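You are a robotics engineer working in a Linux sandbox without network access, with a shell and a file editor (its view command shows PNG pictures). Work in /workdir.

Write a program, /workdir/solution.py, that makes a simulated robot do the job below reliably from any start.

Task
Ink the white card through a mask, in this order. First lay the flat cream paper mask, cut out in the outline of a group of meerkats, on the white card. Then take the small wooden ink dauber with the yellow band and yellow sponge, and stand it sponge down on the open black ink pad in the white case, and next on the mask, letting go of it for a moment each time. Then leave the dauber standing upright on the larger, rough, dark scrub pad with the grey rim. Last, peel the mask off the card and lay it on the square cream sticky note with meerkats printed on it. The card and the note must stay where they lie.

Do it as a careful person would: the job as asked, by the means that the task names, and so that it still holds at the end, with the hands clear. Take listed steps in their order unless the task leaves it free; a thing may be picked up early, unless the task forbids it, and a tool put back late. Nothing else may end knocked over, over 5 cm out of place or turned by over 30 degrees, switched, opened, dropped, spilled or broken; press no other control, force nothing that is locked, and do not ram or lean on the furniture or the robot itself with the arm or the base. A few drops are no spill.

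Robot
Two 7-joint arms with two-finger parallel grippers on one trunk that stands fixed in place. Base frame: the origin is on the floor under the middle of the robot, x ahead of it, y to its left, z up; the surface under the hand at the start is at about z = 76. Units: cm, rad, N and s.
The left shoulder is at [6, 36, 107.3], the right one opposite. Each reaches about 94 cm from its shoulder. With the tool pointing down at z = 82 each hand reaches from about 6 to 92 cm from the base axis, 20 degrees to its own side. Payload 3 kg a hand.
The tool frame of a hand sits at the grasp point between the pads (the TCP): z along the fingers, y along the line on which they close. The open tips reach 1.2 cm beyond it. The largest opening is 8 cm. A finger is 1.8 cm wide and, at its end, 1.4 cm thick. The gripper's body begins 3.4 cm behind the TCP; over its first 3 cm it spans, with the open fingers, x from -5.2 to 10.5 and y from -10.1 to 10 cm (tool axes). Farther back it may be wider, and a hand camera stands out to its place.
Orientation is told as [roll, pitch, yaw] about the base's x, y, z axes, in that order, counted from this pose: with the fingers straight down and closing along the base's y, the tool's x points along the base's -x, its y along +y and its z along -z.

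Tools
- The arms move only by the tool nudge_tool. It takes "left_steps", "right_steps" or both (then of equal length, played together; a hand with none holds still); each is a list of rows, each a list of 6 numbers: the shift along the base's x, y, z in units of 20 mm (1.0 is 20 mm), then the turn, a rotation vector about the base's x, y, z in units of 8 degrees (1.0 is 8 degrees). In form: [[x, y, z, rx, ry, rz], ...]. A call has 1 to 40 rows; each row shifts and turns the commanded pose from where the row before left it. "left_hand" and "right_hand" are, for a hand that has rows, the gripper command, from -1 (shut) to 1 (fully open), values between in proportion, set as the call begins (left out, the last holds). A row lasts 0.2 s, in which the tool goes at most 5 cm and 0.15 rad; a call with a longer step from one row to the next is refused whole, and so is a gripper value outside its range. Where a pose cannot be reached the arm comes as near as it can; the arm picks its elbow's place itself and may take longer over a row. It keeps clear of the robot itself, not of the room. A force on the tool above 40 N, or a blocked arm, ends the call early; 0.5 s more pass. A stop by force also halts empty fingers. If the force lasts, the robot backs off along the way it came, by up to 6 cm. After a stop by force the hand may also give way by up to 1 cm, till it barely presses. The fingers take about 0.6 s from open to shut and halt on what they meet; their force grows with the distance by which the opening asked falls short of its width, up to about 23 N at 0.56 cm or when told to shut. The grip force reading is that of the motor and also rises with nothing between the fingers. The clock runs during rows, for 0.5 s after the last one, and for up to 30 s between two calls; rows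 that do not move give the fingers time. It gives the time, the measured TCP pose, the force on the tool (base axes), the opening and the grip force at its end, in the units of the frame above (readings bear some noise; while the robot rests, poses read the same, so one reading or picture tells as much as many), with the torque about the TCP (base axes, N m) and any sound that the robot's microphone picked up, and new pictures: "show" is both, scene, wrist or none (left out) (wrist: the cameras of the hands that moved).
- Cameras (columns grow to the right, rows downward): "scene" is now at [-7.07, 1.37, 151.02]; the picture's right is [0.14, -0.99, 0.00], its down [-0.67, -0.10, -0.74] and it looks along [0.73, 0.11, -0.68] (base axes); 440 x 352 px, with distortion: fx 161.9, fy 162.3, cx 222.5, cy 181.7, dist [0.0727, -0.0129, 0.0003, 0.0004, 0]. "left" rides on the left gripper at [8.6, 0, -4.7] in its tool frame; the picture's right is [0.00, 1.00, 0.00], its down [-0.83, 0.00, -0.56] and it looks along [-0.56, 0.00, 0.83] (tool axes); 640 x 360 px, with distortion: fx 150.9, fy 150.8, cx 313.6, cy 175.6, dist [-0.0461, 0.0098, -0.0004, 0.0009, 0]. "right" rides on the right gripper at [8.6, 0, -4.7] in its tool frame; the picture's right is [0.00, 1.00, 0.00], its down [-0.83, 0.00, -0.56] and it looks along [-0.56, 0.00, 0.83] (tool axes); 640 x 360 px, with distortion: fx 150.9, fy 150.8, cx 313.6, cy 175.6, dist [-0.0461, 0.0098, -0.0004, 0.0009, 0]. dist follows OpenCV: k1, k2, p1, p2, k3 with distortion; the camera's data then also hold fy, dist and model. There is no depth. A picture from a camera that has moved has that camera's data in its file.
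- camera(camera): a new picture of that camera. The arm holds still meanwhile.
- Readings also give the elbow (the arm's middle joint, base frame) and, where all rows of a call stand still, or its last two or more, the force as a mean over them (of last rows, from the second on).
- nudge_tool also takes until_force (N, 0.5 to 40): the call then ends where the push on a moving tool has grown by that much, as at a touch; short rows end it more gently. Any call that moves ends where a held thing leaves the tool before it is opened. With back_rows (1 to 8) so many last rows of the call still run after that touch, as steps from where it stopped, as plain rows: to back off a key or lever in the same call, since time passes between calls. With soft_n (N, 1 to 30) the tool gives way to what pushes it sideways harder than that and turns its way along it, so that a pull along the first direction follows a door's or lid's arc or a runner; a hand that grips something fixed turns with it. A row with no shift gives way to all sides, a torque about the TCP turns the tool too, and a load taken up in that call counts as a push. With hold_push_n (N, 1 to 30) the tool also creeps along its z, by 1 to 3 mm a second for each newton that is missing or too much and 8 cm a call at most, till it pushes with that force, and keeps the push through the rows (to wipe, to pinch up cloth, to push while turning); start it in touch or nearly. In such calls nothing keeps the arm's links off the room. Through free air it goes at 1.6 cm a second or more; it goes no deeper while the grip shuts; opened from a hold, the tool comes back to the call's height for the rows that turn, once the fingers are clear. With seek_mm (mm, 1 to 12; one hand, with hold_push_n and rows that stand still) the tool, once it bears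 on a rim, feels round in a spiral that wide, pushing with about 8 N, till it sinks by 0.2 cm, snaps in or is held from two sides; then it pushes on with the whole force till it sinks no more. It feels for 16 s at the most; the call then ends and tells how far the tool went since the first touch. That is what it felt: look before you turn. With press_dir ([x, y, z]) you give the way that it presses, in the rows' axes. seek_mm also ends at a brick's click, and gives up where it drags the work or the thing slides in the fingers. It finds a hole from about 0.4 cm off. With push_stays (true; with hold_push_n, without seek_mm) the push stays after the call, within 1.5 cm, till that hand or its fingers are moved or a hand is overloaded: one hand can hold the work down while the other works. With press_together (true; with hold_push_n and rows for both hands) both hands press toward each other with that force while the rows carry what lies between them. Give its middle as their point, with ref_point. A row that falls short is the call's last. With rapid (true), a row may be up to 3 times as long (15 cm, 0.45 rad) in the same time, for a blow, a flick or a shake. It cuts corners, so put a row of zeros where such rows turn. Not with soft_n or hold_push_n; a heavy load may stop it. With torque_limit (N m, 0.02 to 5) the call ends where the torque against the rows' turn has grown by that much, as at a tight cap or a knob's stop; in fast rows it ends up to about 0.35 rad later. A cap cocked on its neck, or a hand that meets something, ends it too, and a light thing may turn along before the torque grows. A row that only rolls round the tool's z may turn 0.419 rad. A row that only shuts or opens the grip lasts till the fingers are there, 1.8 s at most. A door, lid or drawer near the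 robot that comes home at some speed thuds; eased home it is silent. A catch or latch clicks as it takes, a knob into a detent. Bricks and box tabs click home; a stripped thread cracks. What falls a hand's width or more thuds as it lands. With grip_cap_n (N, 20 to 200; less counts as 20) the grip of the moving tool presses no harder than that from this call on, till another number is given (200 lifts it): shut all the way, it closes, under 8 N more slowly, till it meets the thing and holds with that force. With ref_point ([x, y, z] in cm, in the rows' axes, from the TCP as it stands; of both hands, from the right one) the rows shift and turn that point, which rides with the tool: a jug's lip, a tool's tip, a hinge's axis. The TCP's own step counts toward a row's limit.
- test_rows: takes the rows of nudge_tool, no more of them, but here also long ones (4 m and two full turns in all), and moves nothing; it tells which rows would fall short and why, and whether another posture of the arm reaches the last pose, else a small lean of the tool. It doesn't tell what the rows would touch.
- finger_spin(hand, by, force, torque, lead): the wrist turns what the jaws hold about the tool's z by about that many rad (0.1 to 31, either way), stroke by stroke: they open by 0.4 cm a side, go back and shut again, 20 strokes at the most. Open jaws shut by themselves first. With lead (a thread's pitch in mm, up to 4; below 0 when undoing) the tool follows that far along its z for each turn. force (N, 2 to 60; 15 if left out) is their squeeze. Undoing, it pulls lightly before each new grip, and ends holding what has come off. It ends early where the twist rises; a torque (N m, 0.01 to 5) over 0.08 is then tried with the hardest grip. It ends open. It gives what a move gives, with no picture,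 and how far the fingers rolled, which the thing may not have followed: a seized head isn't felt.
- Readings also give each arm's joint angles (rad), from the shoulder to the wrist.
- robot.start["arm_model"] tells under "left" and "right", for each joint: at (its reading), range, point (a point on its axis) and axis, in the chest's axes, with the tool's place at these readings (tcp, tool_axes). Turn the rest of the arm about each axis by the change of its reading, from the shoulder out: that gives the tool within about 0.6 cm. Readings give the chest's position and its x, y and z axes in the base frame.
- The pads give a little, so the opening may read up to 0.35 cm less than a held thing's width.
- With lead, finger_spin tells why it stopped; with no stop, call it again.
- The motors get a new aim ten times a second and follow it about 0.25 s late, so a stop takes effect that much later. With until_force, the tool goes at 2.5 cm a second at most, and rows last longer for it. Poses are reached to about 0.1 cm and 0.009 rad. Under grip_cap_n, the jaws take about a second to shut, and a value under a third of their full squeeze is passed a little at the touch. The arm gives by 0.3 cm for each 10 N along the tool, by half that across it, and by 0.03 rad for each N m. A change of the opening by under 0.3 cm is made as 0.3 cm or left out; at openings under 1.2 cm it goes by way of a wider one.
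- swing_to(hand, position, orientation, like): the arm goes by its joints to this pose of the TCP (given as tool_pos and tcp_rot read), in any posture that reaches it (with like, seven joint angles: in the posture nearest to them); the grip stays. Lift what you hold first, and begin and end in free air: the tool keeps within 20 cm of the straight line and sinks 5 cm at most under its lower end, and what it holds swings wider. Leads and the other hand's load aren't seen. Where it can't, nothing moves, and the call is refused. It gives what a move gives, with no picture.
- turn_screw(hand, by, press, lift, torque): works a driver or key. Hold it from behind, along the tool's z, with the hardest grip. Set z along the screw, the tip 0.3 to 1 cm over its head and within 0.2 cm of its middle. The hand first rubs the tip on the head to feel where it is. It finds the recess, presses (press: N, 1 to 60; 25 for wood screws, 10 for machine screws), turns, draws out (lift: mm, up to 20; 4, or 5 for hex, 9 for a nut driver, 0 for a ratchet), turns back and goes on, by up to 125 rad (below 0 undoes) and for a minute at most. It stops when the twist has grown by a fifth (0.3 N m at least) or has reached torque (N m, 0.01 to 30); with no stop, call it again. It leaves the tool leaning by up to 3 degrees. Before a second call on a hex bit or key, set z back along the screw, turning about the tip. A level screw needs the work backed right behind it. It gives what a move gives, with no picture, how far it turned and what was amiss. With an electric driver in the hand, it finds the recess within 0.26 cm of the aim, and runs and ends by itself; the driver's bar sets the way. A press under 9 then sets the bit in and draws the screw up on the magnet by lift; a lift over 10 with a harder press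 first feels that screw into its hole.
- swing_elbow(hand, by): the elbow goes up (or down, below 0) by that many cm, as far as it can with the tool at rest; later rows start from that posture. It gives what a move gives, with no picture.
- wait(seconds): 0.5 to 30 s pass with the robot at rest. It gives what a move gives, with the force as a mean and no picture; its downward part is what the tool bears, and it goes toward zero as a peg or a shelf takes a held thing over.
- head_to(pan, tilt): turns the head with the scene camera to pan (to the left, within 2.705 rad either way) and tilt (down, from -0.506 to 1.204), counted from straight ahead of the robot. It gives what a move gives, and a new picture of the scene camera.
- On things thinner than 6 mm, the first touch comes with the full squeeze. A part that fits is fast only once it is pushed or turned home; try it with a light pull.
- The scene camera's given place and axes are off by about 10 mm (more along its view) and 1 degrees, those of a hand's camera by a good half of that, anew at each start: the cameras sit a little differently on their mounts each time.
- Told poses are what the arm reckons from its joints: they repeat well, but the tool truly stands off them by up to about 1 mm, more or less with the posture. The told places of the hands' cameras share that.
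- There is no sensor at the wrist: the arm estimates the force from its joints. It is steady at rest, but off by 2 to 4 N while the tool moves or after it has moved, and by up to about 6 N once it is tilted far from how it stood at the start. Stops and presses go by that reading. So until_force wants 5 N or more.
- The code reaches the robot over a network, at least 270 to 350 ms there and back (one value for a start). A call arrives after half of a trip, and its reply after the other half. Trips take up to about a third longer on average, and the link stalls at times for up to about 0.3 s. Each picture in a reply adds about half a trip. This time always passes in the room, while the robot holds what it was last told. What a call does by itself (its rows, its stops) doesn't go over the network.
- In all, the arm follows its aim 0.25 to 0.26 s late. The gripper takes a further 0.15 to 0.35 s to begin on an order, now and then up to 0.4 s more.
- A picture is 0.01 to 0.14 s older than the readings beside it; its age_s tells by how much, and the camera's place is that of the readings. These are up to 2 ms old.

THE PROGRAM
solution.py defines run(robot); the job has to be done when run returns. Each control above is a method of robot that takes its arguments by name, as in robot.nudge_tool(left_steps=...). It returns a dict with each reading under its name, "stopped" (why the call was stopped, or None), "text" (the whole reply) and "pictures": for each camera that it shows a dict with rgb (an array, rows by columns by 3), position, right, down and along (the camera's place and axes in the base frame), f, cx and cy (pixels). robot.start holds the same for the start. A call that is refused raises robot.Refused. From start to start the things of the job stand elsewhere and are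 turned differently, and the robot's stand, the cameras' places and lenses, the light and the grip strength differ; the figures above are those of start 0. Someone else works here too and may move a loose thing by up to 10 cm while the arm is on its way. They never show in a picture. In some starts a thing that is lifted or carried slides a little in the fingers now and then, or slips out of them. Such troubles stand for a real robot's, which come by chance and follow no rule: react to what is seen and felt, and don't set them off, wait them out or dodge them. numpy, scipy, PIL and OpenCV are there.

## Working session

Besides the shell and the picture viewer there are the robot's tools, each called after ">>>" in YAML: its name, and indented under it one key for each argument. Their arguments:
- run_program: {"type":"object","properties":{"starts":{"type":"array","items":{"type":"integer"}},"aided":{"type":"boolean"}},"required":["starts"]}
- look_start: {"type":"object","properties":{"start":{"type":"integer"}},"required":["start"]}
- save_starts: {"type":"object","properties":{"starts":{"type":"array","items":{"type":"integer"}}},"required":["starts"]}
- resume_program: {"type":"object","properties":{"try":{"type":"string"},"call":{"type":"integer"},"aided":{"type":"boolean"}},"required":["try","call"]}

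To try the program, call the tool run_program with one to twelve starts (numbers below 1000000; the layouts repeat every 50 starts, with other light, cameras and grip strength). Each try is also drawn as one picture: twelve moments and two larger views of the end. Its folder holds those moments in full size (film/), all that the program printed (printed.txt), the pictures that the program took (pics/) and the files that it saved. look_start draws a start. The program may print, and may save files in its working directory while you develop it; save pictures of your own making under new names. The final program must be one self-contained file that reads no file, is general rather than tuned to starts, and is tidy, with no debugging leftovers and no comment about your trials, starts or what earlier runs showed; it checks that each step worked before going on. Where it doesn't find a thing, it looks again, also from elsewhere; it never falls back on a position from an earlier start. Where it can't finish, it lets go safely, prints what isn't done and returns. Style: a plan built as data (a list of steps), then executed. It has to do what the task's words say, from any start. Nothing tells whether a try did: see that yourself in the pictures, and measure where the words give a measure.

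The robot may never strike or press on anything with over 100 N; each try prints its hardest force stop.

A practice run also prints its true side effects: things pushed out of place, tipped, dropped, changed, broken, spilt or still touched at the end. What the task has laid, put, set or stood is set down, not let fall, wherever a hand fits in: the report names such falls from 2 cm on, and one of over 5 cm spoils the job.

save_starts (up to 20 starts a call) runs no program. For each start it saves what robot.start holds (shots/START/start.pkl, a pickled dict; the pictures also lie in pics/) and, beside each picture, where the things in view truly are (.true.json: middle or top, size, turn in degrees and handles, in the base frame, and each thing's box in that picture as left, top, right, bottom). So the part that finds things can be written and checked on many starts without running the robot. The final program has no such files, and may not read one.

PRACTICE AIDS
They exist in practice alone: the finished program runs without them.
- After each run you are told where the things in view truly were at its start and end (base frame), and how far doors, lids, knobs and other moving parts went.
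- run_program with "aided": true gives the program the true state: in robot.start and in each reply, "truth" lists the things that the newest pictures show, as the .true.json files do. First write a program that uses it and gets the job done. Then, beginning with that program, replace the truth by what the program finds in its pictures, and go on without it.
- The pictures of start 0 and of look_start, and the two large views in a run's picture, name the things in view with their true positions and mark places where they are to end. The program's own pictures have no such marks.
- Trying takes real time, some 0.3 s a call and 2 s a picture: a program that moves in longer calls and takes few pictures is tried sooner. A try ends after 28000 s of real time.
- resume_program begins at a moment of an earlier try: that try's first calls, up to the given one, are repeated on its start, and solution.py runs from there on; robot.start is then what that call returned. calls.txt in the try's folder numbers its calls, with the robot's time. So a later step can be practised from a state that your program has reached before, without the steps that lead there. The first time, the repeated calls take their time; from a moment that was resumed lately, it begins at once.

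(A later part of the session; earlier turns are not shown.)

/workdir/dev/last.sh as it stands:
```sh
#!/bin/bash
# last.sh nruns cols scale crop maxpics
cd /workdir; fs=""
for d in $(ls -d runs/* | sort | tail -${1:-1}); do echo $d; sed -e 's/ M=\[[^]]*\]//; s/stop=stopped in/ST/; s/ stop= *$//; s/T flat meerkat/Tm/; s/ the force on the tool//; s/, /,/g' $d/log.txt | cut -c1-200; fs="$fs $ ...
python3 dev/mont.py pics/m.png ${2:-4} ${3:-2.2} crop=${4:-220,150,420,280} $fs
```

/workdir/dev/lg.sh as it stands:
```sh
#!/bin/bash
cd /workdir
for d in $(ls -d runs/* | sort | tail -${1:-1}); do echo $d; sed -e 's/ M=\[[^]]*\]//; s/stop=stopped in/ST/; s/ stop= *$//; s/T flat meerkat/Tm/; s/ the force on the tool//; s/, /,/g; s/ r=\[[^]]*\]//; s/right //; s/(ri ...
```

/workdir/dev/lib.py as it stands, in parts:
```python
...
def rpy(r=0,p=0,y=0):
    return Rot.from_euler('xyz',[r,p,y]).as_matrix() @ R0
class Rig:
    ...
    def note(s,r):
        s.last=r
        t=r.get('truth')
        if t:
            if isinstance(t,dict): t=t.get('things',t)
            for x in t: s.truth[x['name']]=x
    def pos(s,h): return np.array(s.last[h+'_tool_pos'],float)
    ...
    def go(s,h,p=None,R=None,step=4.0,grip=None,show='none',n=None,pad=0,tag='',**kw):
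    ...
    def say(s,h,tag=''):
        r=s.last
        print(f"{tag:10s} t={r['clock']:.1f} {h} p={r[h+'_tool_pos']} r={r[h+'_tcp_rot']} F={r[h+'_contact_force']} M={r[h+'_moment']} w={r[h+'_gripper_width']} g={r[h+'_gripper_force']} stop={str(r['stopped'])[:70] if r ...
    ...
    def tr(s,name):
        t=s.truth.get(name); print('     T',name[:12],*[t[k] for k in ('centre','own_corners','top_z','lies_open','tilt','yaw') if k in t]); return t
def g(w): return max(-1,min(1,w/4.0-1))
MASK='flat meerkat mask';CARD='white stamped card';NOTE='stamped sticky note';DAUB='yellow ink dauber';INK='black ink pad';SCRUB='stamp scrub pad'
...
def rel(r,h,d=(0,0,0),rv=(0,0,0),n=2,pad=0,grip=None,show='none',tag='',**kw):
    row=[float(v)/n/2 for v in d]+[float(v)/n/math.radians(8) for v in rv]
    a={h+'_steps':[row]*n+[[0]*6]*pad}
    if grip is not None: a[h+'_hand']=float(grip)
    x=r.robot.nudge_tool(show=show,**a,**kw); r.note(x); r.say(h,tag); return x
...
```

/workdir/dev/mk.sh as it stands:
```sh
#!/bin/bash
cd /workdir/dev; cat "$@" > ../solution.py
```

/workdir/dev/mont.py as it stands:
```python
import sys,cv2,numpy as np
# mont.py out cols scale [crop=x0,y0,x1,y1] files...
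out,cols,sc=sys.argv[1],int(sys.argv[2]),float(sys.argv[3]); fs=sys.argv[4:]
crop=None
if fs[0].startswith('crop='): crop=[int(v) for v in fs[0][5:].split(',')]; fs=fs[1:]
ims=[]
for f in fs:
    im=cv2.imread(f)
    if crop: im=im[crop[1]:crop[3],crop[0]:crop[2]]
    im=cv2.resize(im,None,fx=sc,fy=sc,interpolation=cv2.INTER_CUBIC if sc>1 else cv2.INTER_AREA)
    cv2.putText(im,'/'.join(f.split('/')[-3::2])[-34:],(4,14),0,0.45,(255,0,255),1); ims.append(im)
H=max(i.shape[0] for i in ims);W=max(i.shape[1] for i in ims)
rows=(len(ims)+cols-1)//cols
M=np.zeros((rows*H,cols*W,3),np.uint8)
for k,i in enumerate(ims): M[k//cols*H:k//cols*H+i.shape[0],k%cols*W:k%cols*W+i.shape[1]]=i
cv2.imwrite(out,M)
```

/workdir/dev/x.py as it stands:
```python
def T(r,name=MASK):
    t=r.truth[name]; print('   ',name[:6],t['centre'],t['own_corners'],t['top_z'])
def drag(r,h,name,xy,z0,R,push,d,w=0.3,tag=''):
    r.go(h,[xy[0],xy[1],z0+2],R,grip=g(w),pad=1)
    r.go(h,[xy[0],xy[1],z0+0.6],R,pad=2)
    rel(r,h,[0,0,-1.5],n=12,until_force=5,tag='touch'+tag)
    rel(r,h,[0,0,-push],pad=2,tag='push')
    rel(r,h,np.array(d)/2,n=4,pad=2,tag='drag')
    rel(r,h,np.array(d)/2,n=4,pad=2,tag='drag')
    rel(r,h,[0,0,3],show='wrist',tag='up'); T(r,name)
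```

View /workdir/pics/m.png

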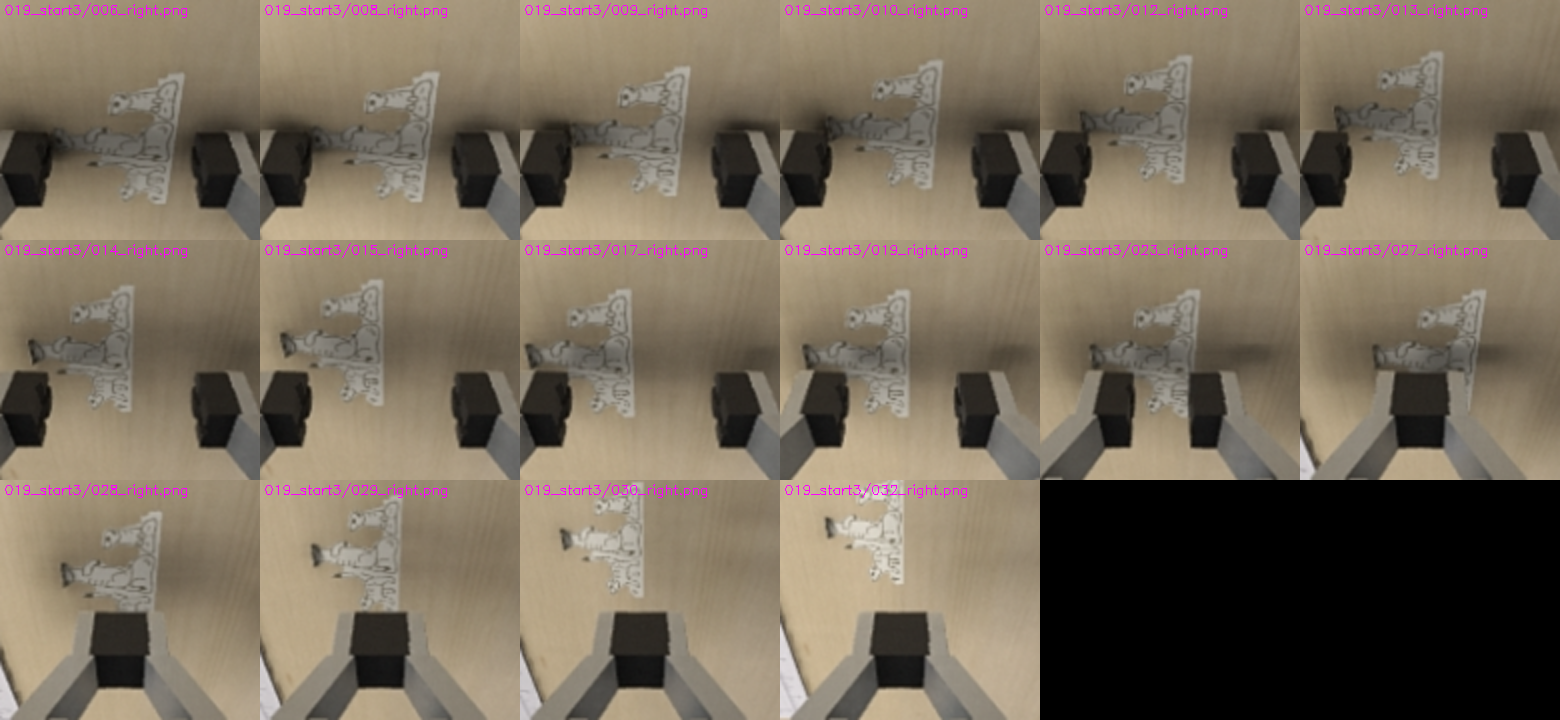

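```bash
cd /workdir/dev; cat > e14.py <<'EOF'
def run(robot):
    r=Rig(robot); h='right'
    r.go(h,[36.5,0,82.0],rpy(),pad=3); T(r)
    for d in ([0.8,0,-1.0],[1.2,0,-1.0],[0.8,0,-1.0],[0.5,0,-1.0],[0.2,0,-0.6]):
        rel(r,h,d,n=3,tag='lay')
    rel(r,h,n=3,grip=g(7.6),show='wrist',tag='open'); T(r)
    rel(r,h,[0,0,3],n=3,show='wrist',tag='up'); T(r)
    m=np.array(r.truth[MASK]['centre'])
    drag(r,h,MASK,m[:2]+[0.2,0],77.4,rpy(),0.12,[0,1.0,0],tag='flat')
    m=np.array(r.truth[MASK]['own_corners']); c=m[3]
    r.go(h,[c[0]-1.3,c[1]-0.4,79],rpy(),grip=g(0),pad=2)
    r.go(h,[c[0]-1.3,c[1]-0.4,77.7],rpy(),pad=2)
    rel(r,h,[0,0,-1.5],n=12,until_force=5,tag='touch')
    for k in range(3):
        rel(r,h,[0.35,0,0],n=3,show='wrist',tag='head'); T(r)
    rel(r,h,[0,0,3],n=3,show='wrist',tag='up'); T(r)
EOF
./mk.sh lib.py x.py e14.py
```

```text
(no output)
```

>>> resume_program:
  try: "015_start3"
  call: 16
  aided: true

```text
start 3: the program ran to its end; ended at 67 s after 22 calls; force stops 0; side effects: mask is still touched; picture: runs/020_start3/film.png
truly, at the start (base frame, cm): flat meerkat mask middle [41.4, 0.0, 76.0], its own corners [[40.0, 3.4, 76.0], [40.0, -3.4, 76.0], [43.9, -1.2, 76.0], [44.1, -0.1, 76.0]], 100% lying open; white stamped card middle [55.9, 5.6, 76.3], its own corners [[50.8, 11.9, 76.3], [50.8, -0.8, 76.3], [61.0, -0.8, 76.3], [61.0, 11.9, 76.3]], 100% lying open; yellow ink dauber middle [34.3, -23.3, 78.5], turned 70.0 degrees; black ink pad middle [69.3, -16.2, 77.7], turned -84.0 degrees; stamp scrub pad middle [30.8, 41.6, 76.7], turned -180.0 degrees; stamped sticky note middle [53.8, -9.3, 76.5], its own corners [[50.0, -5.5, 76.3], [50.0, -13.1, 76.3], [57.6, -13.0, 76.8], [57.5, -5.4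, 76.8]], 100% lying open; ink pad lid middle [69.3, -16.2, 76.7], turned -84.0 degrees; grid paper pad middle [61.7, -2.1, 76.1], turned -90.0 degrees; meerkat stamp middle [69.1, 9.4, 78.3], turned -87.0 degrees; large acrylic block middle [69.8, 8.9, 77.1], turned -86.0 degrees; cream card middle [51.5, -46.0, 76.0], its own corners [[47.5, -41.0, 76.0], [48.1, -51.4, 76.0], [55.5, -51.0, 76.0], [54.9, -40.6, 76.0]], 100% lying open; lid of the red ink pad middle [64.7, -45.0, 77.7], turned to -0.0 degrees (shut 0.0, open 170.0); red ink pad middle [65.0, -45.0, 76.7], turned -90.0 degrees; blue cap middle [71.0, 43.0, 77.6], turned -90.0 degrees; blue ink cube middle [71.0, 43.0, 76.8], turned -90.0 degrees; small acrylic block middle [87.0, 20.0, 76.8], turned -95.0 degrees
truly, at the end (base frame, cm): flat meerkat mask middle [34.8, -1.1, 79.1], its own corners [[35.9, 2.4, 79.0], [36.6, -4.2, 79.5], [32.5, -2.6, 79.0], [32.1, -1.5, 79.0]], 100% lying open; white stamped card middle [55.9, 5.6, 76.3], its own corners [[50.8, 11.9, 76.3], [50.8, -0.8, 76.3], [61.0, -0.8, 76.3], [61.0, 11.9, 76.3]], 100% lying open; yellow ink dauber middle [34.3, -23.3, 78.5], turned 70.0 degrees; black ink pad middle [69.3, -16.2, 77.7], turned -84.0 degrees; stamp scrub pad middle [30.8, 41.6, 76.7], turned -180.0 degrees; stamped sticky note middle [53.8, -9.3, 76.5], its own corners [[50.0, -5.5, 76.3], [50.0, -13.1, 76.3], [57.6, -13.0, 76.8], [57.5, -5.4, 76.8]], 100% lying open; grid paper pad middle [61.7, -2.1, 76.1], turned -90.0 degrees; meerkat stamp middle [69.1, 9.4, 78.3], turned -87.0 degrees; blue cap middle [71.0, 43.0, 77.6], turned -90.0 degrees; blue ink cube middle [71.0, 43.0, 76.8], turned -90.0 degrees; large acrylic block middle [69.8, 8.9, 77.1], turned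 -86.0 degrees; red cap middle [69.0, 50.0, 77.6], turned -90.0 degrees; red ink cube middle [69.0, 50.0, 76.8], turned -90.0 degrees; ink pad lid middle [69.3, -16.2, 76.7], turned -84.0 degrees; disc magnet middle [51.3, 63.6, 77.4], turned -90.0 degrees; disc magnet middle [54.0, 63.6, 77.4], turned -90.0 degrees
truly, parts that move: lid of the red ink pad turns from 0 (shut) to 170 (open) degrees: -0 at the start, -0 to -0 on the way, -0 at the end
```

```bash
/workdir/dev/lg.sh | sed 's/flat m//'
```

```text
runs/020_start3
     [36.2,-0.1,79.3] [[36.0,3.2,80.9],[36.3,-3.1,81.0],[35.4,-1.4,77.0],[35.2,-0.3,76.8]] 81.0
lay        p=[37.37,0.01,81.0] F=[-0.6,0.9,1.7] w=6.4 g=0.0
lay        p=[38.53,0.04,80.0] F=[0.9,1.7,2.5] w=6.4 g=0.1
lay        p=[39.36,0.04,78.99] F=[-0.9,1.3,1.6] w=6.4 g=0.1
lay        p=[39.82,0.09,78.0] F=[-0.1,0.7,1.9] w=6.4 g=0.0
lay        p=[40.01,0.09,77.39] F=[0.4,-1.0,1.8] w=6.4 g=0.0
open       p=[40.1,0.1,77.41] F=[-0.9,-0.6,0.9] w=7.58 g=0.1
     [37.9,-1.0,76.3] [[39.0,2.5,76.9],[39.7,-4.1,76.1],[35.6,-2.4,76.0],[35.2,-1.3,76.2]] 76.9
up         p=[40.05,0.01,80.41] F=[0.5,1.3,0.8] w=7.58 g=0.0
     [38.0,-1.0,76.1] [[39.0,2.5,76.0],[39.8,-4.1,76.5],[35.6,-2.5,76.0],[35.3,-1.4,76.0]] 76.5
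touchflat  p=[38.22,-0.96,77.28] F=[0.3,1.6,2.4] w=0.22 g=0.1 ST row 8 : 
push       p=[38.23,-0.95,77.28] F=[0.3,1.6,4.6] w=0.22 g=0.1
drag       p=[38.28,-0.55,77.27] F=[1.6,-1.2,4.9] w=0.22 g=0.1
drag       p=[38.22,-0.07,77.28] F=[3.1,-2.0,4.7] w=0.22 g=0.0
up         p=[38.24,-0.03,80.13] F=[0.3,0.5,1.0] w=0.22 g=0.0
     [38.0,0.0,78.9] [[39.0,3.5,78.9],[39.8,-3.1,79.3],[35.7,-1.5,78.9],[35.3,-0.5,78.9]] 79.4
touch      p=[34.04,-0.84,77.31] F=[2.9,0.3,2.4] w=0.0 g=19.5 ST row 6 : 
head       p=[34.33,-0.89,77.29] F=[1.9,0.1,1.9] w=0.0 g=19.9
     [34.1,-1.1,76.1] [[35.2,2.4,76.0],[35.9,-4.2,76.5],[31.8,-2.5,76.0],[31.4,-1.5,76.0]] 76.5
head       p=[34.75,-0.87,77.28] F=[0.5,0.0,1.9] w=0.0 g=19.5
     [34.5,-1.0,76.1] [[35.6,2.5,76.0],[36.3,-4.1,76.5],[32.2,-2.5,76.0],[31.8,-1.4,76.0]] 76.5
head       p=[35.09,-0.87,77.29] F=[0.0,0.2,0.6] w=0.0 g=19.5
     [34.9,-1.0,76.1] [[35.9,2.5,76.0],[36.6,-4.1,76.5],[32.5,-2.5,76.0],[32.2,-1.4,76.0]] 76.5
up         p=[35.09,-0.93,80.33] F=[0.5,-0.4,-0.1] w=0.0 g=19.7
     [34.8,-1.1,79.1] [[35.9,2.4,79.1],[36.6,-4.2,79.5],[32.5,-2.6,79.1],[32.1,-1.5,79.1]] 79.6
```

```bash
cd /workdir/dev; cat >> x.py <<'EOF'
def path(r,h,ds,grip=None,show='none',tag='',pad=0,**kw):
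    rows=[[float(v)/2 for v in d[:3]]+([float(v)/math.radians(8) for v in d[3:]] if len(d)>3 else [0,0,0]) for d in ds]+[[0]*6]*pad
    a={h+'_steps':rows}
    if grip is not None: a[h+'_hand']=float(grip)
    x=r.robot.nudge_tool(show=show,**a,**kw); r.note(x); r.say(h,tag); return x
def tilted(th,yaw=math.pi/2):
    return Rot.from_rotvec([0,th,0]).as_matrix()@rpy(0,0,yaw)
EOF
cat > e15.py <<'EOF'
def run(robot):
    r=Rig(robot); h='right'
    r.go('left',[50,35,105])
    m=np.array(r.tr(MASK)['centre'])
    w=4.8; R=tilted(0.008)
    c=[m[0]+2.75+0.4-w/2,m[1]-0.5]
    r.go(h,c+[79],R,grip=g(w),pad=2)
    r.go(h,c+[77.7],R,pad=2)
    rel(r,h,[0,0,-1.5],n=12,until_force=5,tag='touch')
    z0=r.pos(h)[2]; x=r.pos(h)[0]+w/2
    adv=x-(m[0]+2.75)+0.12
    path(r,h,[[-adv/4,0,0]]*4+[[-0.08,0,0.05]]*2+[[-0.07,0,0.07]]*4,show='wrist',tag='tab'); T(r)
    x=r.pos(h)[0]+w/2
    rel(r,h,[0.3,0,0],n=2)
    r.go(h,[x+0.1,c[1],z0+1.0],tilted(0),grip=g(1.4),pad=2,show='wrist'); T(r)
    r.go(h,[x+0.1,c[1],z0+0.13],tilted(0),n=4,pad=2,show='wrist',tag='astride'); T(r)
    rel(r,h,n=5,grip=-1,show='wrist',tag='shut'); T(r)
    for k in range(4):
        rel(r,h,[-0.6,0,0.8],n=3,show='wrist',tag='peel'); T(r)
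    for k in range(3):
        rel(r,h,[-0.3,0,0.8],n=3,show='wrist',tag='peel'); T(r)
EOF
./mk.sh lib.py x.py e15.py
```

```text
(no output)
```

>>> run_program:
  starts: [3]
  aided: true

```text
start 3: the program ran to its end; ended at 30 s after 16 calls; force stops 0; side effects: none; picture: runs/021_start3/film.png
truly, at the start (base frame, cm): flat meerkat mask middle [41.4, 0.0, 76.0], its own corners [[40.0, 3.4, 76.0], [40.0, -3.4, 76.0], [43.9, -1.2, 76.0], [44.1, -0.1, 76.0]], 100% lying open; white stamped card middle [55.9, 5.6, 76.3], its own corners [[50.8, 11.9, 76.3], [50.8, -0.8, 76.3], [61.0, -0.8, 76.3], [61.0, 11.9, 76.3]], 100% lying open; yellow ink dauber middle [34.3, -23.3, 78.5], turned 70.0 degrees; black ink pad middle [69.3, -16.2, 77.7], turned -84.0 degrees; stamp scrub pad middle [30.8, 41.6, 76.7], turned -180.0 degrees; stamped sticky note middle [53.8, -9.3, 76.5], its own corners [[50.0, -5.5, 76.3], [50.0, -13.1, 76.3], [57.6, -13.0, 76.8], [57.5, -5.4, 76.8]], 100% lying open; ink pad lid middle [69.3, -16.2, 76.7], turned -84.0 degrees; grid paper pad middle [61.7, -2.1, 76.1], turned -90.0 degrees; meerkat stamp middle [69.1, 9.4, 78.3], turned -87.0 degrees; large acrylic block middle [69.8, 8.9, 77.1], turned -86.0 degrees; cream card middle [51.5, -46.0, 76.0], its own corners [[47.5, -41.0, 76.0], [48.1, -51.4, 76.0], [55.5, -51.0, 76.0], [54.9, -40.6, 76.0]], 100% lying open; lid of the red ink pad middle [64.7, -45.0, 77.7], turned to -0.0 degrees (shut 0.0, open 170.0); red ink pad middle [65.0, -45.0, 76.7], turned -90.0 degrees; blue cap middle [71.0, 43.0, 77.6], turned -90.0 degrees; blue ink cube middle [71.0, 43.0, 76.8], turned -90.0 degrees; small acrylic block middle [87.0, 20.0, 76.8], turned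 -95.0 degrees
truly, at the end (base frame, cm): flat meerkat mask middle [41.4, 0.0, 76.0], its own corners [[40.0, 3.4, 76.0], [40.0, -3.4, 76.0], [43.6, -1.3, 76.1], [43.7, -0.2, 76.1]], 100% lying open; white stamped card middle [55.9, 5.6, 76.3], its own corners [[50.8, 11.9, 76.3], [50.8, -0.8, 76.3], [61.0, -0.8, 76.3], [61.0, 11.9, 76.3]], 100% lying open; yellow ink dauber middle [34.3, -23.3, 78.5], turned 70.0 degrees; black ink pad middle [69.3, -16.2, 77.7], turned -84.0 degrees; stamp scrub pad middle [30.8, 41.6, 76.7], turned -180.0 degrees; stamped sticky note middle [53.8, -9.3, 76.5], its own corners [[50.0, -5.5, 76.3], [50.0, -13.1, 76.3], [57.6, -13.0, 76.8], [57.5, -5.4, 76.8]], 100% lying open; grid paper pad middle [61.7, -2.1, 76.1], turned -90.0 degrees; meerkat stamp middle [69.1, 9.4, 78.3], turned -87.0 degrees; large acrylic block middle [69.8, 8.9, 77.1], turned -86.0 degrees; ink pad lid middle [69.3, -16.2, 76.7], turned -84.0 degrees; blue cap middle [71.0, 43.0, 77.6], turned -90.0 degrees; blue ink cube middle [71.0, 43.0, 76.8], turned -90.0 degrees; red cap middle [69.0, 50.0, 77.6], turned -90.0 degrees; red ink cube middle [69.0, 50.0, 76.8], turned -90.0 degrees; disc magnet middle [51.3, 63.6, 77.4], turned -90.0 degrees; disc magnet middle [54.0, 63.6, 77.4], turned -90.0 degrees
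truly, parts that move: lid of the red ink pad turns from 0 (shut) to 170 (open) degrees: -0 at the start, -0 to -0 on the way, -0 at the end
```

```bash
/workdir/dev/lg.sh | sed 's/ F=.* w=/ w=/; s/flat m//';  /workdir/dev/last.sh 1 6 2.0 250,130,380,250 >/dev/null
```

```text
runs/021_start3
     Tm [41.4,0.0,76.0] [[40.0,3.4,76.0],[40.0,-3.4,76.0],[43.9,-1.2,76.0],[44.1,-0.1,76.0]] 76.0 1.0
touch      p=[42.19,-0.54,77.21] w=4.81 g=0.1 ST row 6 : 
tab        p=[41.13,-0.5,77.64] w=4.81 g=0.0
     [41.4,0.0,76.0] [[40.0,3.4,76.0],[40.0,-3.4,76.0],[43.4,-1.3,76.4],[43.5,-0.2,76.4]] 76.5
     [41.4,0.0,76.0] [[40.0,3.4,76.0],[40.0,-3.4,76.0],[43.5,-1.3,76.3],[43.6,-0.2,76.3]] 76.4
astride    p=[43.69,-0.52,77.29] w=1.41 g=0.2
     [41.4,0.0,76.0] [[40.0,3.4,76.0],[40.0,-3.4,76.0],[43.5,-1.3,76.3],[43.6,-0.2,76.3]] 76.4
shut       p=[43.69,-0.52,77.3] w=0.0 g=19.5
     [41.4,0.0,76.0] [[40.0,3.4,76.0],[40.0,-3.4,76.0],[43.7,-1.3,76.0],[43.7,-0.2,76.0]] 76.0
peel       p=[43.09,-0.5,78.09] w=0.0 g=19.8
     [41.4,0.0,76.0] [[40.0,3.4,76.0],[40.0,-3.4,76.0],[43.6,-1.3,76.1],[43.7,-0.2,76.1]] 76.2
peel       p=[42.48,-0.54,78.87] w=0.0 g=19.8
     [41.4,0.0,76.0] [[40.0,3.4,76.0],[40.0,-3.4,76.0],[43.6,-1.3,76.1],[43.7,-0.2,76.1]] 76.2
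peel       p=[41.89,-0.57,79.75] w=0.0 g=19.4
     [41.4,0.0,76.0] [[40.0,3.4,76.0],[40.0,-3.4,76.0],[43.6,-1.3,76.1],[43.7,-0.2,76.1]] 76.2
peel       p=[41.31,-0.56,80.54] w=0.0 g=19.6
     [41.4,0.0,76.0] [[40.0,3.4,76.0],[40.0,-3.4,76.0],[43.6,-1.3,76.1],[43.7,-0.2,76.1]] 76.2
peel       p=[41.01,-0.59,81.4] w=0.0 g=19.8
     [41.4,0.0,76.0] [[40.0,3.4,76.0],[40.0,-3.4,76.0],[43.6,-1.3,76.1],[43.7,-0.2,76.1]] 76.2
peel       p=[40.67,-0.58,82.17] w=0.0 g=20.0
     [41.4,0.0,76.0] [[40.0,3.4,76.0],[40.0,-3.4,76.0],[43.6,-1.3,76.1],[43.7,-0.2,76.1]] 76.2
peel       p=[40.36,-0.59,82.96] w=0.0 g=19.1
     [41.4,0.0,76.0] [[40.0,3.4,76.0],[40.0,-3.4,76.0],[43.6,-1.3,76.1],[43.7,-0.2,76.1]] 76.2
```

View /workdir/pics/m.png

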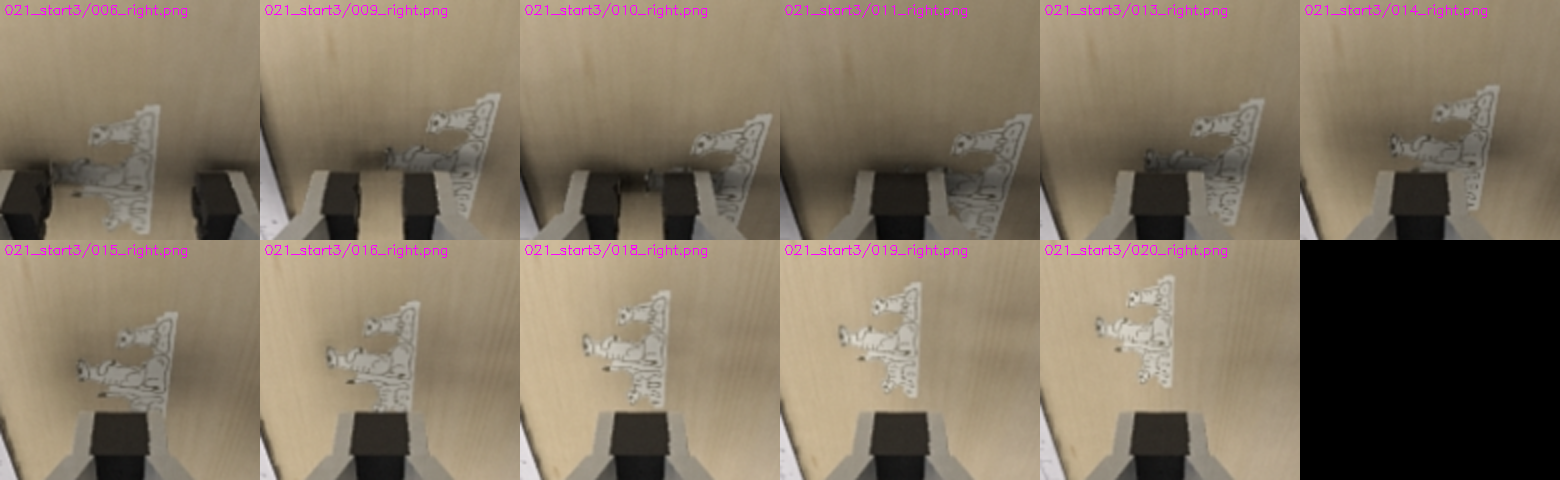

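```bash
cd /workdir/dev; cat ../runs/021_start3/calls.txt | head -12; cat > e16.py <<'EOF'
def run(robot):
    r=Rig(robot); h='right'
    rel(r,h,[-0.08,0,0.05],n=2,pad=1)
    for w in (0.9,0.5,0.1):
        rel(r,h,n=5,grip=g(w),show='wrist',tag='shut'); T(r)
    for k in range(2):
        rel(r,h,[-0.2,0,0.3],n=3,show='wrist',tag='peel'); T(r)
    for k in range(4):
        rel(r,h,[-0.6,0,0.8],n=3,show='wrist',tag='peel'); T(r)
    for k in range(2):
        rel(r,h,[-0.3,0,0.8],n=3,show='wrist',tag='peel'); T(r)
EOF
./mk.sh lib.py x.py e16.py
```

```text
1 1.7 s nudge_tool
2 5.5 s nudge_tool
3 6.9 s nudge_tool
4 9.1 s nudge_tool
5 11.9 s nudge_tool
6 13.2 s nudge_tool
7 14.7 s nudge_tool
8 16.8 s nudge_tool
9 19.1 s nudge_tool
10 20.7 s nudge_tool
11 22.2 s nudge_tool
12 23.8 s nudge_tool
```

>>> resume_program:
  try: "021_start3"
  call: 8
  aided: true

```text
start 3: the program ran to its end; ended at 38 s after 12 calls; force stops 0; side effects: mask is still touched; picture: runs/022_start3/film.png
truly, at the start (base frame, cm): flat meerkat mask middle [41.4, 0.0, 76.0], its own corners [[40.0, 3.4, 76.0], [40.0, -3.4, 76.0], [43.9, -1.2, 76.0], [44.1, -0.1, 76.0]], 100% lying open; white stamped card middle [55.9, 5.6, 76.3], its own corners [[50.8, 11.9, 76.3], [50.8, -0.8, 76.3], [61.0, -0.8, 76.3], [61.0, 11.9, 76.3]], 100% lying open; yellow ink dauber middle [34.3, -23.3, 78.5], turned 70.0 degrees; black ink pad middle [69.3, -16.2, 77.7], turned -84.0 degrees; stamp scrub pad middle [30.8, 41.6, 76.7], turned -180.0 degrees; stamped sticky note middle [53.8, -9.3, 76.5], its own corners [[50.0, -5.5, 76.3], [50.0, -13.1, 76.3], [57.6, -13.0, 76.8], [57.5, -5.4, 76.8]], 100% lying open; ink pad lid middle [69.3, -16.2, 76.7], turned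 -84.0 degrees; grid paper pad middle [61.7, -2.1, 76.1], turned -90.0 degrees; meerkat stamp middle [69.1, 9.4, 78.3], turned -87.0 degrees; large acrylic block middle [69.8, 8.9, 77.1], turned -86.0 degrees; cream card middle [51.5, -46.0, 76.0], its own corners [[47.5, -41.0, 76.0], [48.1, -51.4, 76.0], [55.5, -51.0, 76.0], [54.9, -40.6, 76.0]], 100% lying open; lid of the red ink pad middle [64.7, -45.0, 77.7], turned to -0.0 degrees (shut 0.0, open 170.0); red ink pad middle [65.0, -45.0, 76.7], turned -90.0 degrees; blue cap middle [71.0, 43.0, 77.6], turned -90.0 degrees; blue ink cube middle [71.0, 43.0, 76.8], turned -90.0 degrees; small acrylic block middle [87.0, 20.0, 76.8], turned -95.0 degrees
truly, at the end (base frame, cm): flat meerkat mask middle [39.1, 0.0, 79.8], its own corners [[38.0, 3.4, 79.0], [38.0, -3.4, 79.0], [40.3, -1.3, 81.6], [40.3, -0.2, 81.7]], 95% lying open; white stamped card middle [55.9, 5.6, 76.3], its own corners [[50.8, 11.9, 76.3], [50.8, -0.8, 76.3], [61.0, -0.8, 76.3], [61.0, 11.9, 76.3]], 100% lying open; yellow ink dauber middle [34.3, -23.3, 78.5], turned 70.0 degrees; black ink pad middle [69.3, -16.2, 77.7], turned -84.0 degrees; stamp scrub pad middle [30.8, 41.6, 76.7], turned -180.0 degrees; stamped sticky note middle [53.8, -9.3, 76.5], its own corners [[50.0, -5.5, 76.3], [50.0, -13.1, 76.3], [57.6, -13.0, 76.8], [57.5, -5.4, 76.8]], 100% lying open; grid paper pad middle [61.7, -2.1, 76.1], turned -90.0 degrees; meerkat stamp middle [69.1, 9.4, 78.3], turned -87.0 degrees; large acrylic block middle [69.8, 8.9, 77.1], turned -86.0 degrees; ink pad lid middle [69.3, -16.2, 76.7], turned -84.0 degrees; blue cap middle [71.0, 43.0, 77.6], turned -90.0 degrees; blue ink cube middle [71.0, 43.0, 76.8], turned -90.0 degrees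; red cap middle [69.0, 50.0, 77.6], turned -90.0 degrees; red ink cube middle [69.0, 50.0, 76.8], turned -90.0 degrees; disc magnet middle [51.3, 63.6, 77.4], turned -90.0 degrees; disc magnet middle [54.0, 63.6, 77.4], turned -90.0 degrees
truly, parts that move: lid of the red ink pad turns from 0 (shut) to 170 (open) degrees: -0 at the start, -0 to -0 on the way, -0 at the end
```

```bash
/workdir/dev/lg.sh | sed 's/ F=.* w=/ w=/; s/flat m//'
```

```text
runs/022_start3
shut       p=[43.58,-0.52,77.3] w=0.81 g=0.0
     [41.4,0.0,76.0] [[40.0,3.4,76.0],[40.0,-3.4,76.0],[43.5,-1.3,76.3],[43.6,-0.2,76.3]] 76.4
shut       p=[43.58,-0.52,77.3] w=0.59 g=0.2
     [41.4,0.0,76.0] [[40.0,3.4,76.0],[40.0,-3.4,76.0],[43.6,-1.3,76.2],[43.6,-0.2,76.3]] 76.3
shut       p=[43.57,-0.52,77.31] w=0.04 g=25.1
     [41.4,0.0,76.0] [[40.0,3.4,76.0],[40.0,-3.4,76.0],[43.6,-1.3,76.1],[43.6,-0.2,76.2]] 76.2
peel       p=[43.35,-0.53,77.61] w=0.04 g=24.9
     [41.4,0.0,76.0] [[40.0,3.4,76.0],[40.0,-3.4,76.0],[43.4,-1.3,76.4],[43.4,-0.2,76.5]] 76.5
peel       p=[43.2,-0.55,77.93] w=0.04 g=24.6
     [41.4,0.0,76.1] [[40.0,3.4,76.0],[40.0,-3.4,76.0],[43.3,-1.3,76.7],[43.3,-0.2,76.8]] 76.9
peel       p=[42.58,-0.56,78.8] w=0.04 g=24.7
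     [41.3,0.0,76.3] [[40.0,3.4,76.0],[40.0,-3.4,76.0],[42.6,-1.3,77.6],[42.6,-0.2,77.7]] 77.7
peel       p=[41.95,-0.55,79.6] w=0.04 g=25.4
     [41.2,0.0,76.6] [[40.0,3.4,76.0],[40.0,-3.4,76.0],[42.0,-1.3,78.4],[42.0,-0.2,78.5]] 78.5
peel       p=[41.36,-0.56,80.37] w=0.04 g=25.2
     [40.8,-0.1,77.1] [[40.1,3.4,76.0],[40.0,-3.4,76.0],[41.4,-1.4,79.2],[41.4,-0.3,79.3]] 79.3
peel       p=[40.8,-0.56,81.16] w=0.04 g=25.1
     [39.7,-0.1,78.2] [[38.7,3.3,77.4],[38.6,-3.4,77.4],[40.9,-1.3,80.0],[40.9,-0.2,80.1]] 80.1
peel       p=[40.45,-0.58,82.0] w=0.04 g=25.2
     [39.4,-0.1,79.0] [[38.3,3.3,78.2],[38.3,-3.5,78.2],[40.5,-1.4,80.8],[40.5,-0.3,80.9]] 80.9
peel       p=[40.22,-0.49,82.75] w=0.04 g=25.2
     [39.1,0.0,79.8] [[38.0,3.4,79.0],[38.0,-3.4,79.0],[40.3,-1.3,81.6],[40.3,-0.2,81.7]] 81.7
```

```bash
/workdir/dev/last.sh 1 6 2.0 250,130,380,250 >/dev/null
```

```text
(no output)
```

View /workdir/pics/m.png

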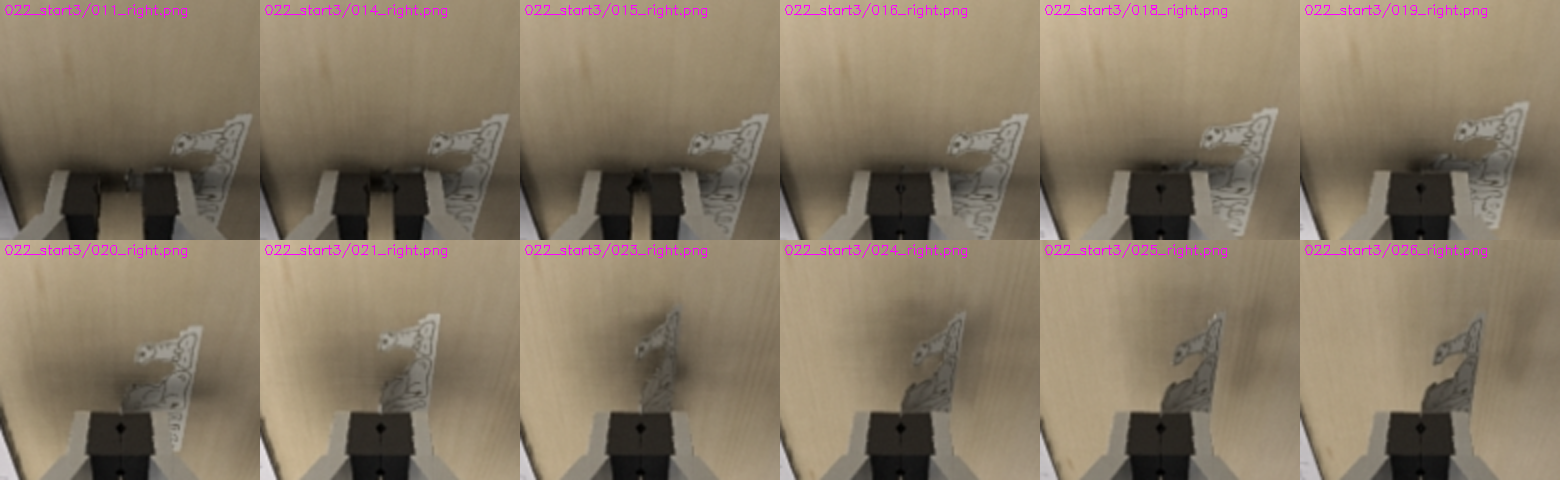

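```bash
cd /workdir/dev; tail -1 ../runs/022_start3/calls.txt; cat > e17.py <<'EOF'
def run(robot):
    r=Rig(robot); h='right'
    r.go(h,[56.8,5.1,83],tilted(0),pad=1); 
    r.go(h,[56.8,5.1,80.3],tilted(0),n=4,pad=2,show='wrist'); T(r)
    L=3.52; a0=math.atan2(2.65,2.3); 
    A=np.linspace(a0,0.04,7); P=np.stack([L*np.cos(A),0*A,L*np.sin(A)],1)
    D=np.diff(P,axis=0); D[0,2]-=0.08
    for k in range(3):
        path(r,h,[D[2*k]/2]*2+[D[2*k+1]/2]*2,show='wrist',tag='lay'); T(r)
    T(r,CARD)
    for w in (0.4,1.0,2.0):
        rel(r,h,n=4,grip=g(w),show='wrist',tag='open'); T(r); T(r,CARD)
    for k in range(2):
        rel(r,h,[0,0,1.5],n=4,show='wrist',tag='up'); T(r); T(r,CARD)
EOF
./mk.sh lib.py x.py e17.py
```

```text
20 37.5 s nudge_tool
```

>>> resume_program:
  try: "022_start3"
  call: 20
  aided: true

```text
start 3: the program ran to its end; ended at 57 s after 10 calls; force stops 0; side effects: none; picture: runs/023_start3/film.png
truly, at the start (base frame, cm): flat meerkat mask middle [41.4, 0.0, 76.0], its own corners [[40.0, 3.4, 76.0], [40.0, -3.4, 76.0], [43.9, -1.2, 76.0], [44.1, -0.1, 76.0]], 100% lying open; white stamped card middle [55.9, 5.6, 76.3], its own corners [[50.8, 11.9, 76.3], [50.8, -0.8, 76.3], [61.0, -0.8, 76.3], [61.0, 11.9, 76.3]], 100% lying open; yellow ink dauber middle [34.3, -23.3, 78.5], turned 70.0 degrees; black ink pad middle [69.3, -16.2, 77.7], turned -84.0 degrees; stamp scrub pad middle [30.8, 41.6, 76.7], turned -180.0 degrees; stamped sticky note middle [53.8, -9.3, 76.5], its own corners [[50.0, -5.5, 76.3], [50.0, -13.1, 76.3], [57.6, -13.0, 76.8], [57.5, -5.4, 76.8]], 100% lying open; ink pad lid middle [69.3, -16.2, 76.7], turned -84.0 degrees; grid paper pad middle [61.7, -2.1, 76.1], turned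 -90.0 degrees; meerkat stamp middle [69.1, 9.4, 78.3], turned -87.0 degrees; large acrylic block middle [69.8, 8.9, 77.1], turned -86.0 degrees; cream card middle [51.5, -46.0, 76.0], its own corners [[47.5, -41.0, 76.0], [48.1, -51.4, 76.0], [55.5, -51.0, 76.0], [54.9, -40.6, 76.0]], 100% lying open; lid of the red ink pad middle [64.7, -45.0, 77.7], turned to -0.0 degrees (shut 0.0, open 170.0); red ink pad middle [65.0, -45.0, 76.7], turned -90.0 degrees; blue cap middle [71.0, 43.0, 77.6], turned -90.0 degrees; blue ink cube middle [71.0, 43.0, 76.8], turned -90.0 degrees; small acrylic block middle [87.0, 20.0, 76.8], turned -95.0 degrees
truly, at the end (base frame, cm): flat meerkat mask middle [56.0, 5.8, 76.4], its own corners [[54.9, 9.3, 76.4], [54.4, 2.6, 76.4], [58.0, 4.3, 76.8], [58.0, 5.4, 76.9]], 100% lying open; white stamped card middle [55.9, 5.7, 76.3], its own corners [[51.2, 12.3, 76.3], [50.4, -0.3, 76.3], [60.5, -1.0, 76.3], [61.4, 11.7, 76.3]], 100% lying open; yellow ink dauber middle [34.3, -23.3, 78.5], turned 70.0 degrees; black ink pad middle [69.3, -16.2, 77.7], turned -84.0 degrees; stamp scrub pad middle [30.8, 41.6, 76.7], turned -180.0 degrees; stamped sticky note middle [53.8, -9.3, 76.5], its own corners [[50.0, -5.5, 76.3], [50.0, -13.1, 76.3], [57.6, -13.0, 76.8], [57.5, -5.4, 76.8]], 100% lying open; grid paper pad middle [61.7, -2.1, 76.1], turned -90.0 degrees; meerkat stamp middle [69.1, 9.4, 78.3], turned -87.0 degrees; large acrylic block middle [69.8, 8.9, 77.1], turned -86.0 degrees; ink pad lid middle [69.3, -16.2, 76.7], turned -84.0 degrees; long acrylic block middle [88.0, 6.0, 76.8], turned -87.0 degrees; grass cling stamp middle [87.6, -6.0, 76.2], turned -84.0 degrees; small acrylic block middle [87.0, 20.0, 76.8],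 turned -95.0 degrees; star cling stamp middle [87.6, -13.5, 76.2], turned -100.0 degrees; blue cap middle [71.0, 43.0, 77.6], turned -90.0 degrees; blue ink cube middle [71.0, 43.0, 76.8], turned -90.0 degrees
truly, parts that move: lid of the red ink pad turns from 0 (shut) to 170 (open) degrees: -0 at the start, -0 to -0 on the way, -0 at the end
```

```bash
/workdir/dev/lg.sh | sed 's/ F=.* w=/ w=/; s/flat m//; s/\(white  [^ ]*\) .*\]\]/\1/';  /workdir/dev/last.sh 1 5 2.3 250,130,390,250 >/dev/null
```

```text
runs/023_start3
     [55.5,5.7,77.6] [[54.3,9.1,77.1],[54.4,2.4,76.7],[56.8,4.4,79.1],[56.8,5.4,79.3]] 79.3
lay        p=[57.43,5.11,79.5] w=0.0 g=23.6
     [56.0,5.7,76.9] [[54.8,9.1,76.4],[54.7,2.3,76.4],[57.5,4.3,78.3],[57.5,5.4,78.4]] 78.4
lay        p=[57.82,5.1,78.63] w=0.0 g=24.5
     [56.2,5.7,76.5] [[55.0,9.2,76.4],[54.6,2.4,76.4],[57.8,4.3,77.4],[57.9,5.4,77.5]] 77.6
lay        p=[58.03,5.12,77.75] w=0.0 g=23.5
     [56.0,5.8,76.4] [[54.9,9.3,76.4],[54.3,2.6,76.4],[58.0,4.3,76.5],[58.1,5.4,76.7]] 76.7
    white  [55.8,5.7,76.3] 76.3
open       p=[58.03,5.12,77.76] w=0.41 g=0.1
     [56.0,5.8,76.4] [[54.9,9.3,76.4],[54.4,2.6,76.4],[58.0,4.3,76.7],[58.0,5.4,76.8]] 76.9
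    white  [55.9,5.7,76.3] 76.3
open       p=[58.03,5.12,77.76] w=1.0 g=0.0
     [56.0,5.8,76.4] [[54.9,9.3,76.4],[54.4,2.6,76.4],[58.0,4.3,76.8],[58.0,5.4,76.9]] 76.9
    white  [55.9,5.7,76.3] 76.3
open       p=[58.03,5.12,77.76] w=2.0 g=0.0
     [56.0,5.8,76.4] [[54.9,9.3,76.4],[54.4,2.6,76.4],[58.0,4.3,76.8],[58.0,5.4,76.9]] 76.9
    white  [55.9,5.7,76.3] 76.3
up         p=[58.08,5.12,79.26] w=2.0 g=0.1
     [56.0,5.8,76.4] [[54.9,9.3,76.4],[54.4,2.6,76.4],[58.0,4.3,76.8],[58.0,5.4,76.9]] 76.9
    white  [55.9,5.7,76.3] 76.3
up         p=[57.97,5.08,80.77] w=2.0 g=0.0
     [56.0,5.8,76.4] [[54.9,9.3,76.4],[54.4,2.6,76.4],[58.0,4.3,76.8],[58.0,5.4,76.9]] 76.9
    white  [55.9,5.7,76.3] 76.3
```

View /workdir/pics/m.png

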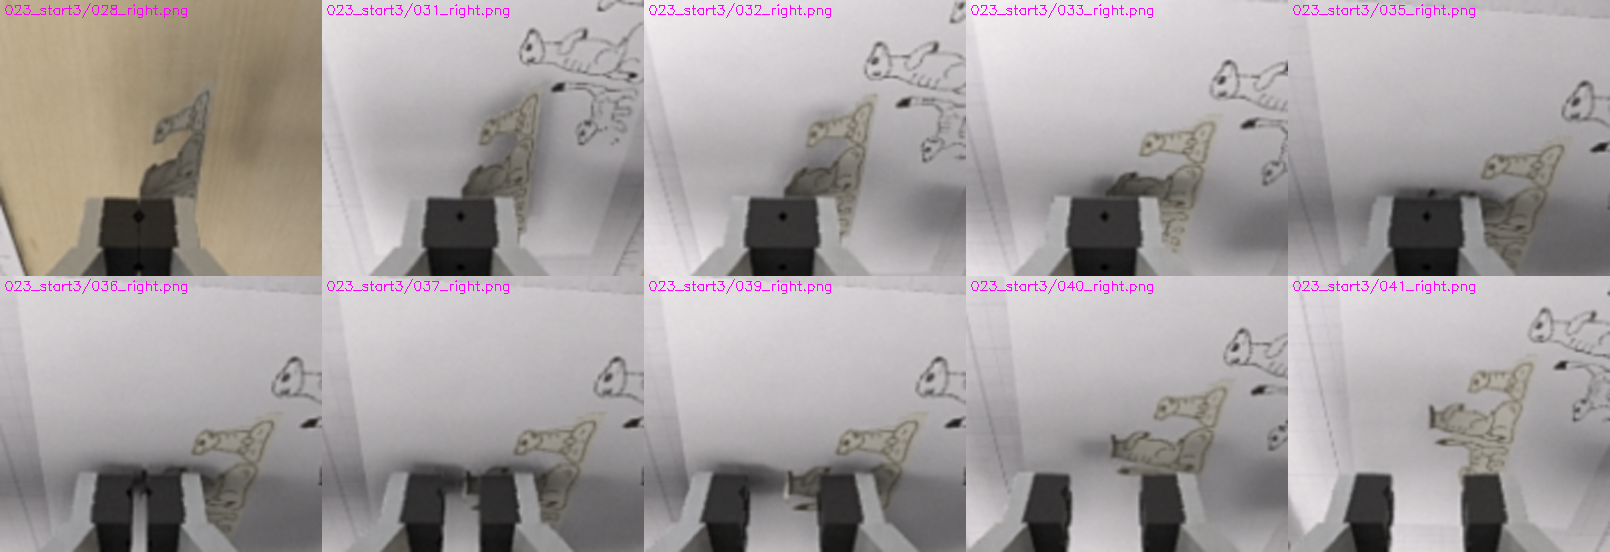

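```bash
cd /workdir/dev; tail -1 ../runs/023_start3/calls.txt; cat > e18.py <<'EOF'
def run(robot):
    r=Rig(robot); h='right'
    r.go(h,[58.0,4.9,78.5],tilted(0),grip=g(1.4),pad=2)
    r.go(h,[58.0,4.9,77.8],tilted(0),n=4,pad=2,tag='astride'); 
    for w in (0.6,0.1):
        rel(r,h,n=5,grip=g(w),show='wrist',tag='shut'); T(r)
    for k in range(2):
        rel(r,h,[-0.2,0,0.3],n=3,show='wrist',tag='peel'); T(r); T(r,CARD)
    for k in range(4):
        rel(r,h,[-0.6,0,0.8],n=3,show='wrist',tag='peel'); T(r); T(r,CARD)
    for k in range(2):
        rel(r,h,[-0.3,0,0.8],n=3,show='wrist',tag='peel'); T(r); T(r,CARD)
EOF
./mk.sh lib.py x.py e18.py
```

```text
30 56.7 s nudge_tool
```

>>> resume_program:
  try: "023_start3"
  call: 30
  aided: true

```text
start 3: the program ran to its end; ended at 77 s after 12 calls; force stops 0; side effects: mask is still touched; picture: runs/024_start3/film.png
truly, at the start (base frame, cm): flat meerkat mask middle [41.4, 0.0, 76.0], its own corners [[40.0, 3.4, 76.0], [40.0, -3.4, 76.0], [43.9, -1.2, 76.0], [44.1, -0.1, 76.0]], 100% lying open; white stamped card middle [55.9, 5.6, 76.3], its own corners [[50.8, 11.9, 76.3], [50.8, -0.8, 76.3], [61.0, -0.8, 76.3], [61.0, 11.9, 76.3]], 100% lying open; yellow ink dauber middle [34.3, -23.3, 78.5], turned 70.0 degrees; black ink pad middle [69.3, -16.2, 77.7], turned -84.0 degrees; stamp scrub pad middle [30.8, 41.6, 76.7], turned -180.0 degrees; stamped sticky note middle [53.8, -9.3, 76.5], its own corners [[50.0, -5.5, 76.3], [50.0, -13.1, 76.3], [57.6, -13.0, 76.8], [57.5, -5.4, 76.8]], 100% lying open; ink pad lid middle [69.3, -16.2, 76.7], turned -84.0 degrees; grid paper pad middle [61.7, -2.1, 76.1], turned -90.0 degrees; meerkat stamp middle [69.1, 9.4, 78.3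], turned -87.0 degrees; large acrylic block middle [69.8, 8.9, 77.1], turned -86.0 degrees; cream card middle [51.5, -46.0, 76.0], its own corners [[47.5, -41.0, 76.0], [48.1, -51.4, 76.0], [55.5, -51.0, 76.0], [54.9, -40.6, 76.0]], 100% lying open; lid of the red ink pad middle [64.7, -45.0, 77.7], turned to -0.0 degrees (shut 0.0, open 170.0); red ink pad middle [65.0, -45.0, 76.7], turned -90.0 degrees; blue cap middle [71.0, 43.0, 77.6], turned -90.0 degrees; blue ink cube middle [71.0, 43.0, 76.8], turned -90.0 degrees; small acrylic block middle [87.0, 20.0, 76.8], turned -95.0 degrees
truly, at the end (base frame, cm): flat meerkat mask middle [53.3, 5.6, 80.5], its own corners [[52.2, 9.1, 79.9], [52.0, 2.3, 79.8], [54.6, 4.3, 82.1], [54.6, 5.4, 82.2]], 100% lying open; white stamped card middle [55.8, 5.5, 76.3], its own corners [[50.9, 12.0, 76.3], [50.6, -0.7, 76.3], [60.8, -1.0, 76.3], [61.1, 11.7, 76.3]], 100% lying open; yellow ink dauber middle [34.3, -23.3, 78.5], turned 70.0 degrees; black ink pad middle [69.3, -16.2, 77.7], turned -84.0 degrees; stamp scrub pad middle [30.8, 41.6, 76.7], turned -180.0 degrees; stamped sticky note middle [53.8, -9.3, 76.5], its own corners [[50.0, -5.5, 76.3], [50.0, -13.1, 76.3], [57.6, -13.0, 76.8], [57.5, -5.4, 76.8]], 100% lying open; grid paper pad middle [61.7, -2.1, 76.1], turned -90.0 degrees; meerkat stamp middle [69.1, 9.4, 78.3], turned -87.0 degrees; large acrylic block middle [69.8, 8.9, 77.1], turned -86.0 degrees; ink pad lid middle [69.3, -16.2, 76.7], turned -84.0 degrees; long acrylic block middle [88.0, 6.0, 76.8], turned -87.0 degrees; blue cap middle [71.0, 43.0, 77.6], turned -90.0 degrees; grass cling stamp middle [87.6, -6.0, 76.2], turned -84.0 degrees; blue ink cube middle [71.0, 43.0, 76.8],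 turned -90.0 degrees; small acrylic block middle [87.0, 20.0, 76.8], turned -95.0 degrees; red cap middle [69.0, 50.0, 77.6], turned -90.0 degrees
truly, parts that move: lid of the red ink pad turns from 0 (shut) to 170 (open) degrees: -0 at the start, -0 to -0 on the way, -0 at the end
```

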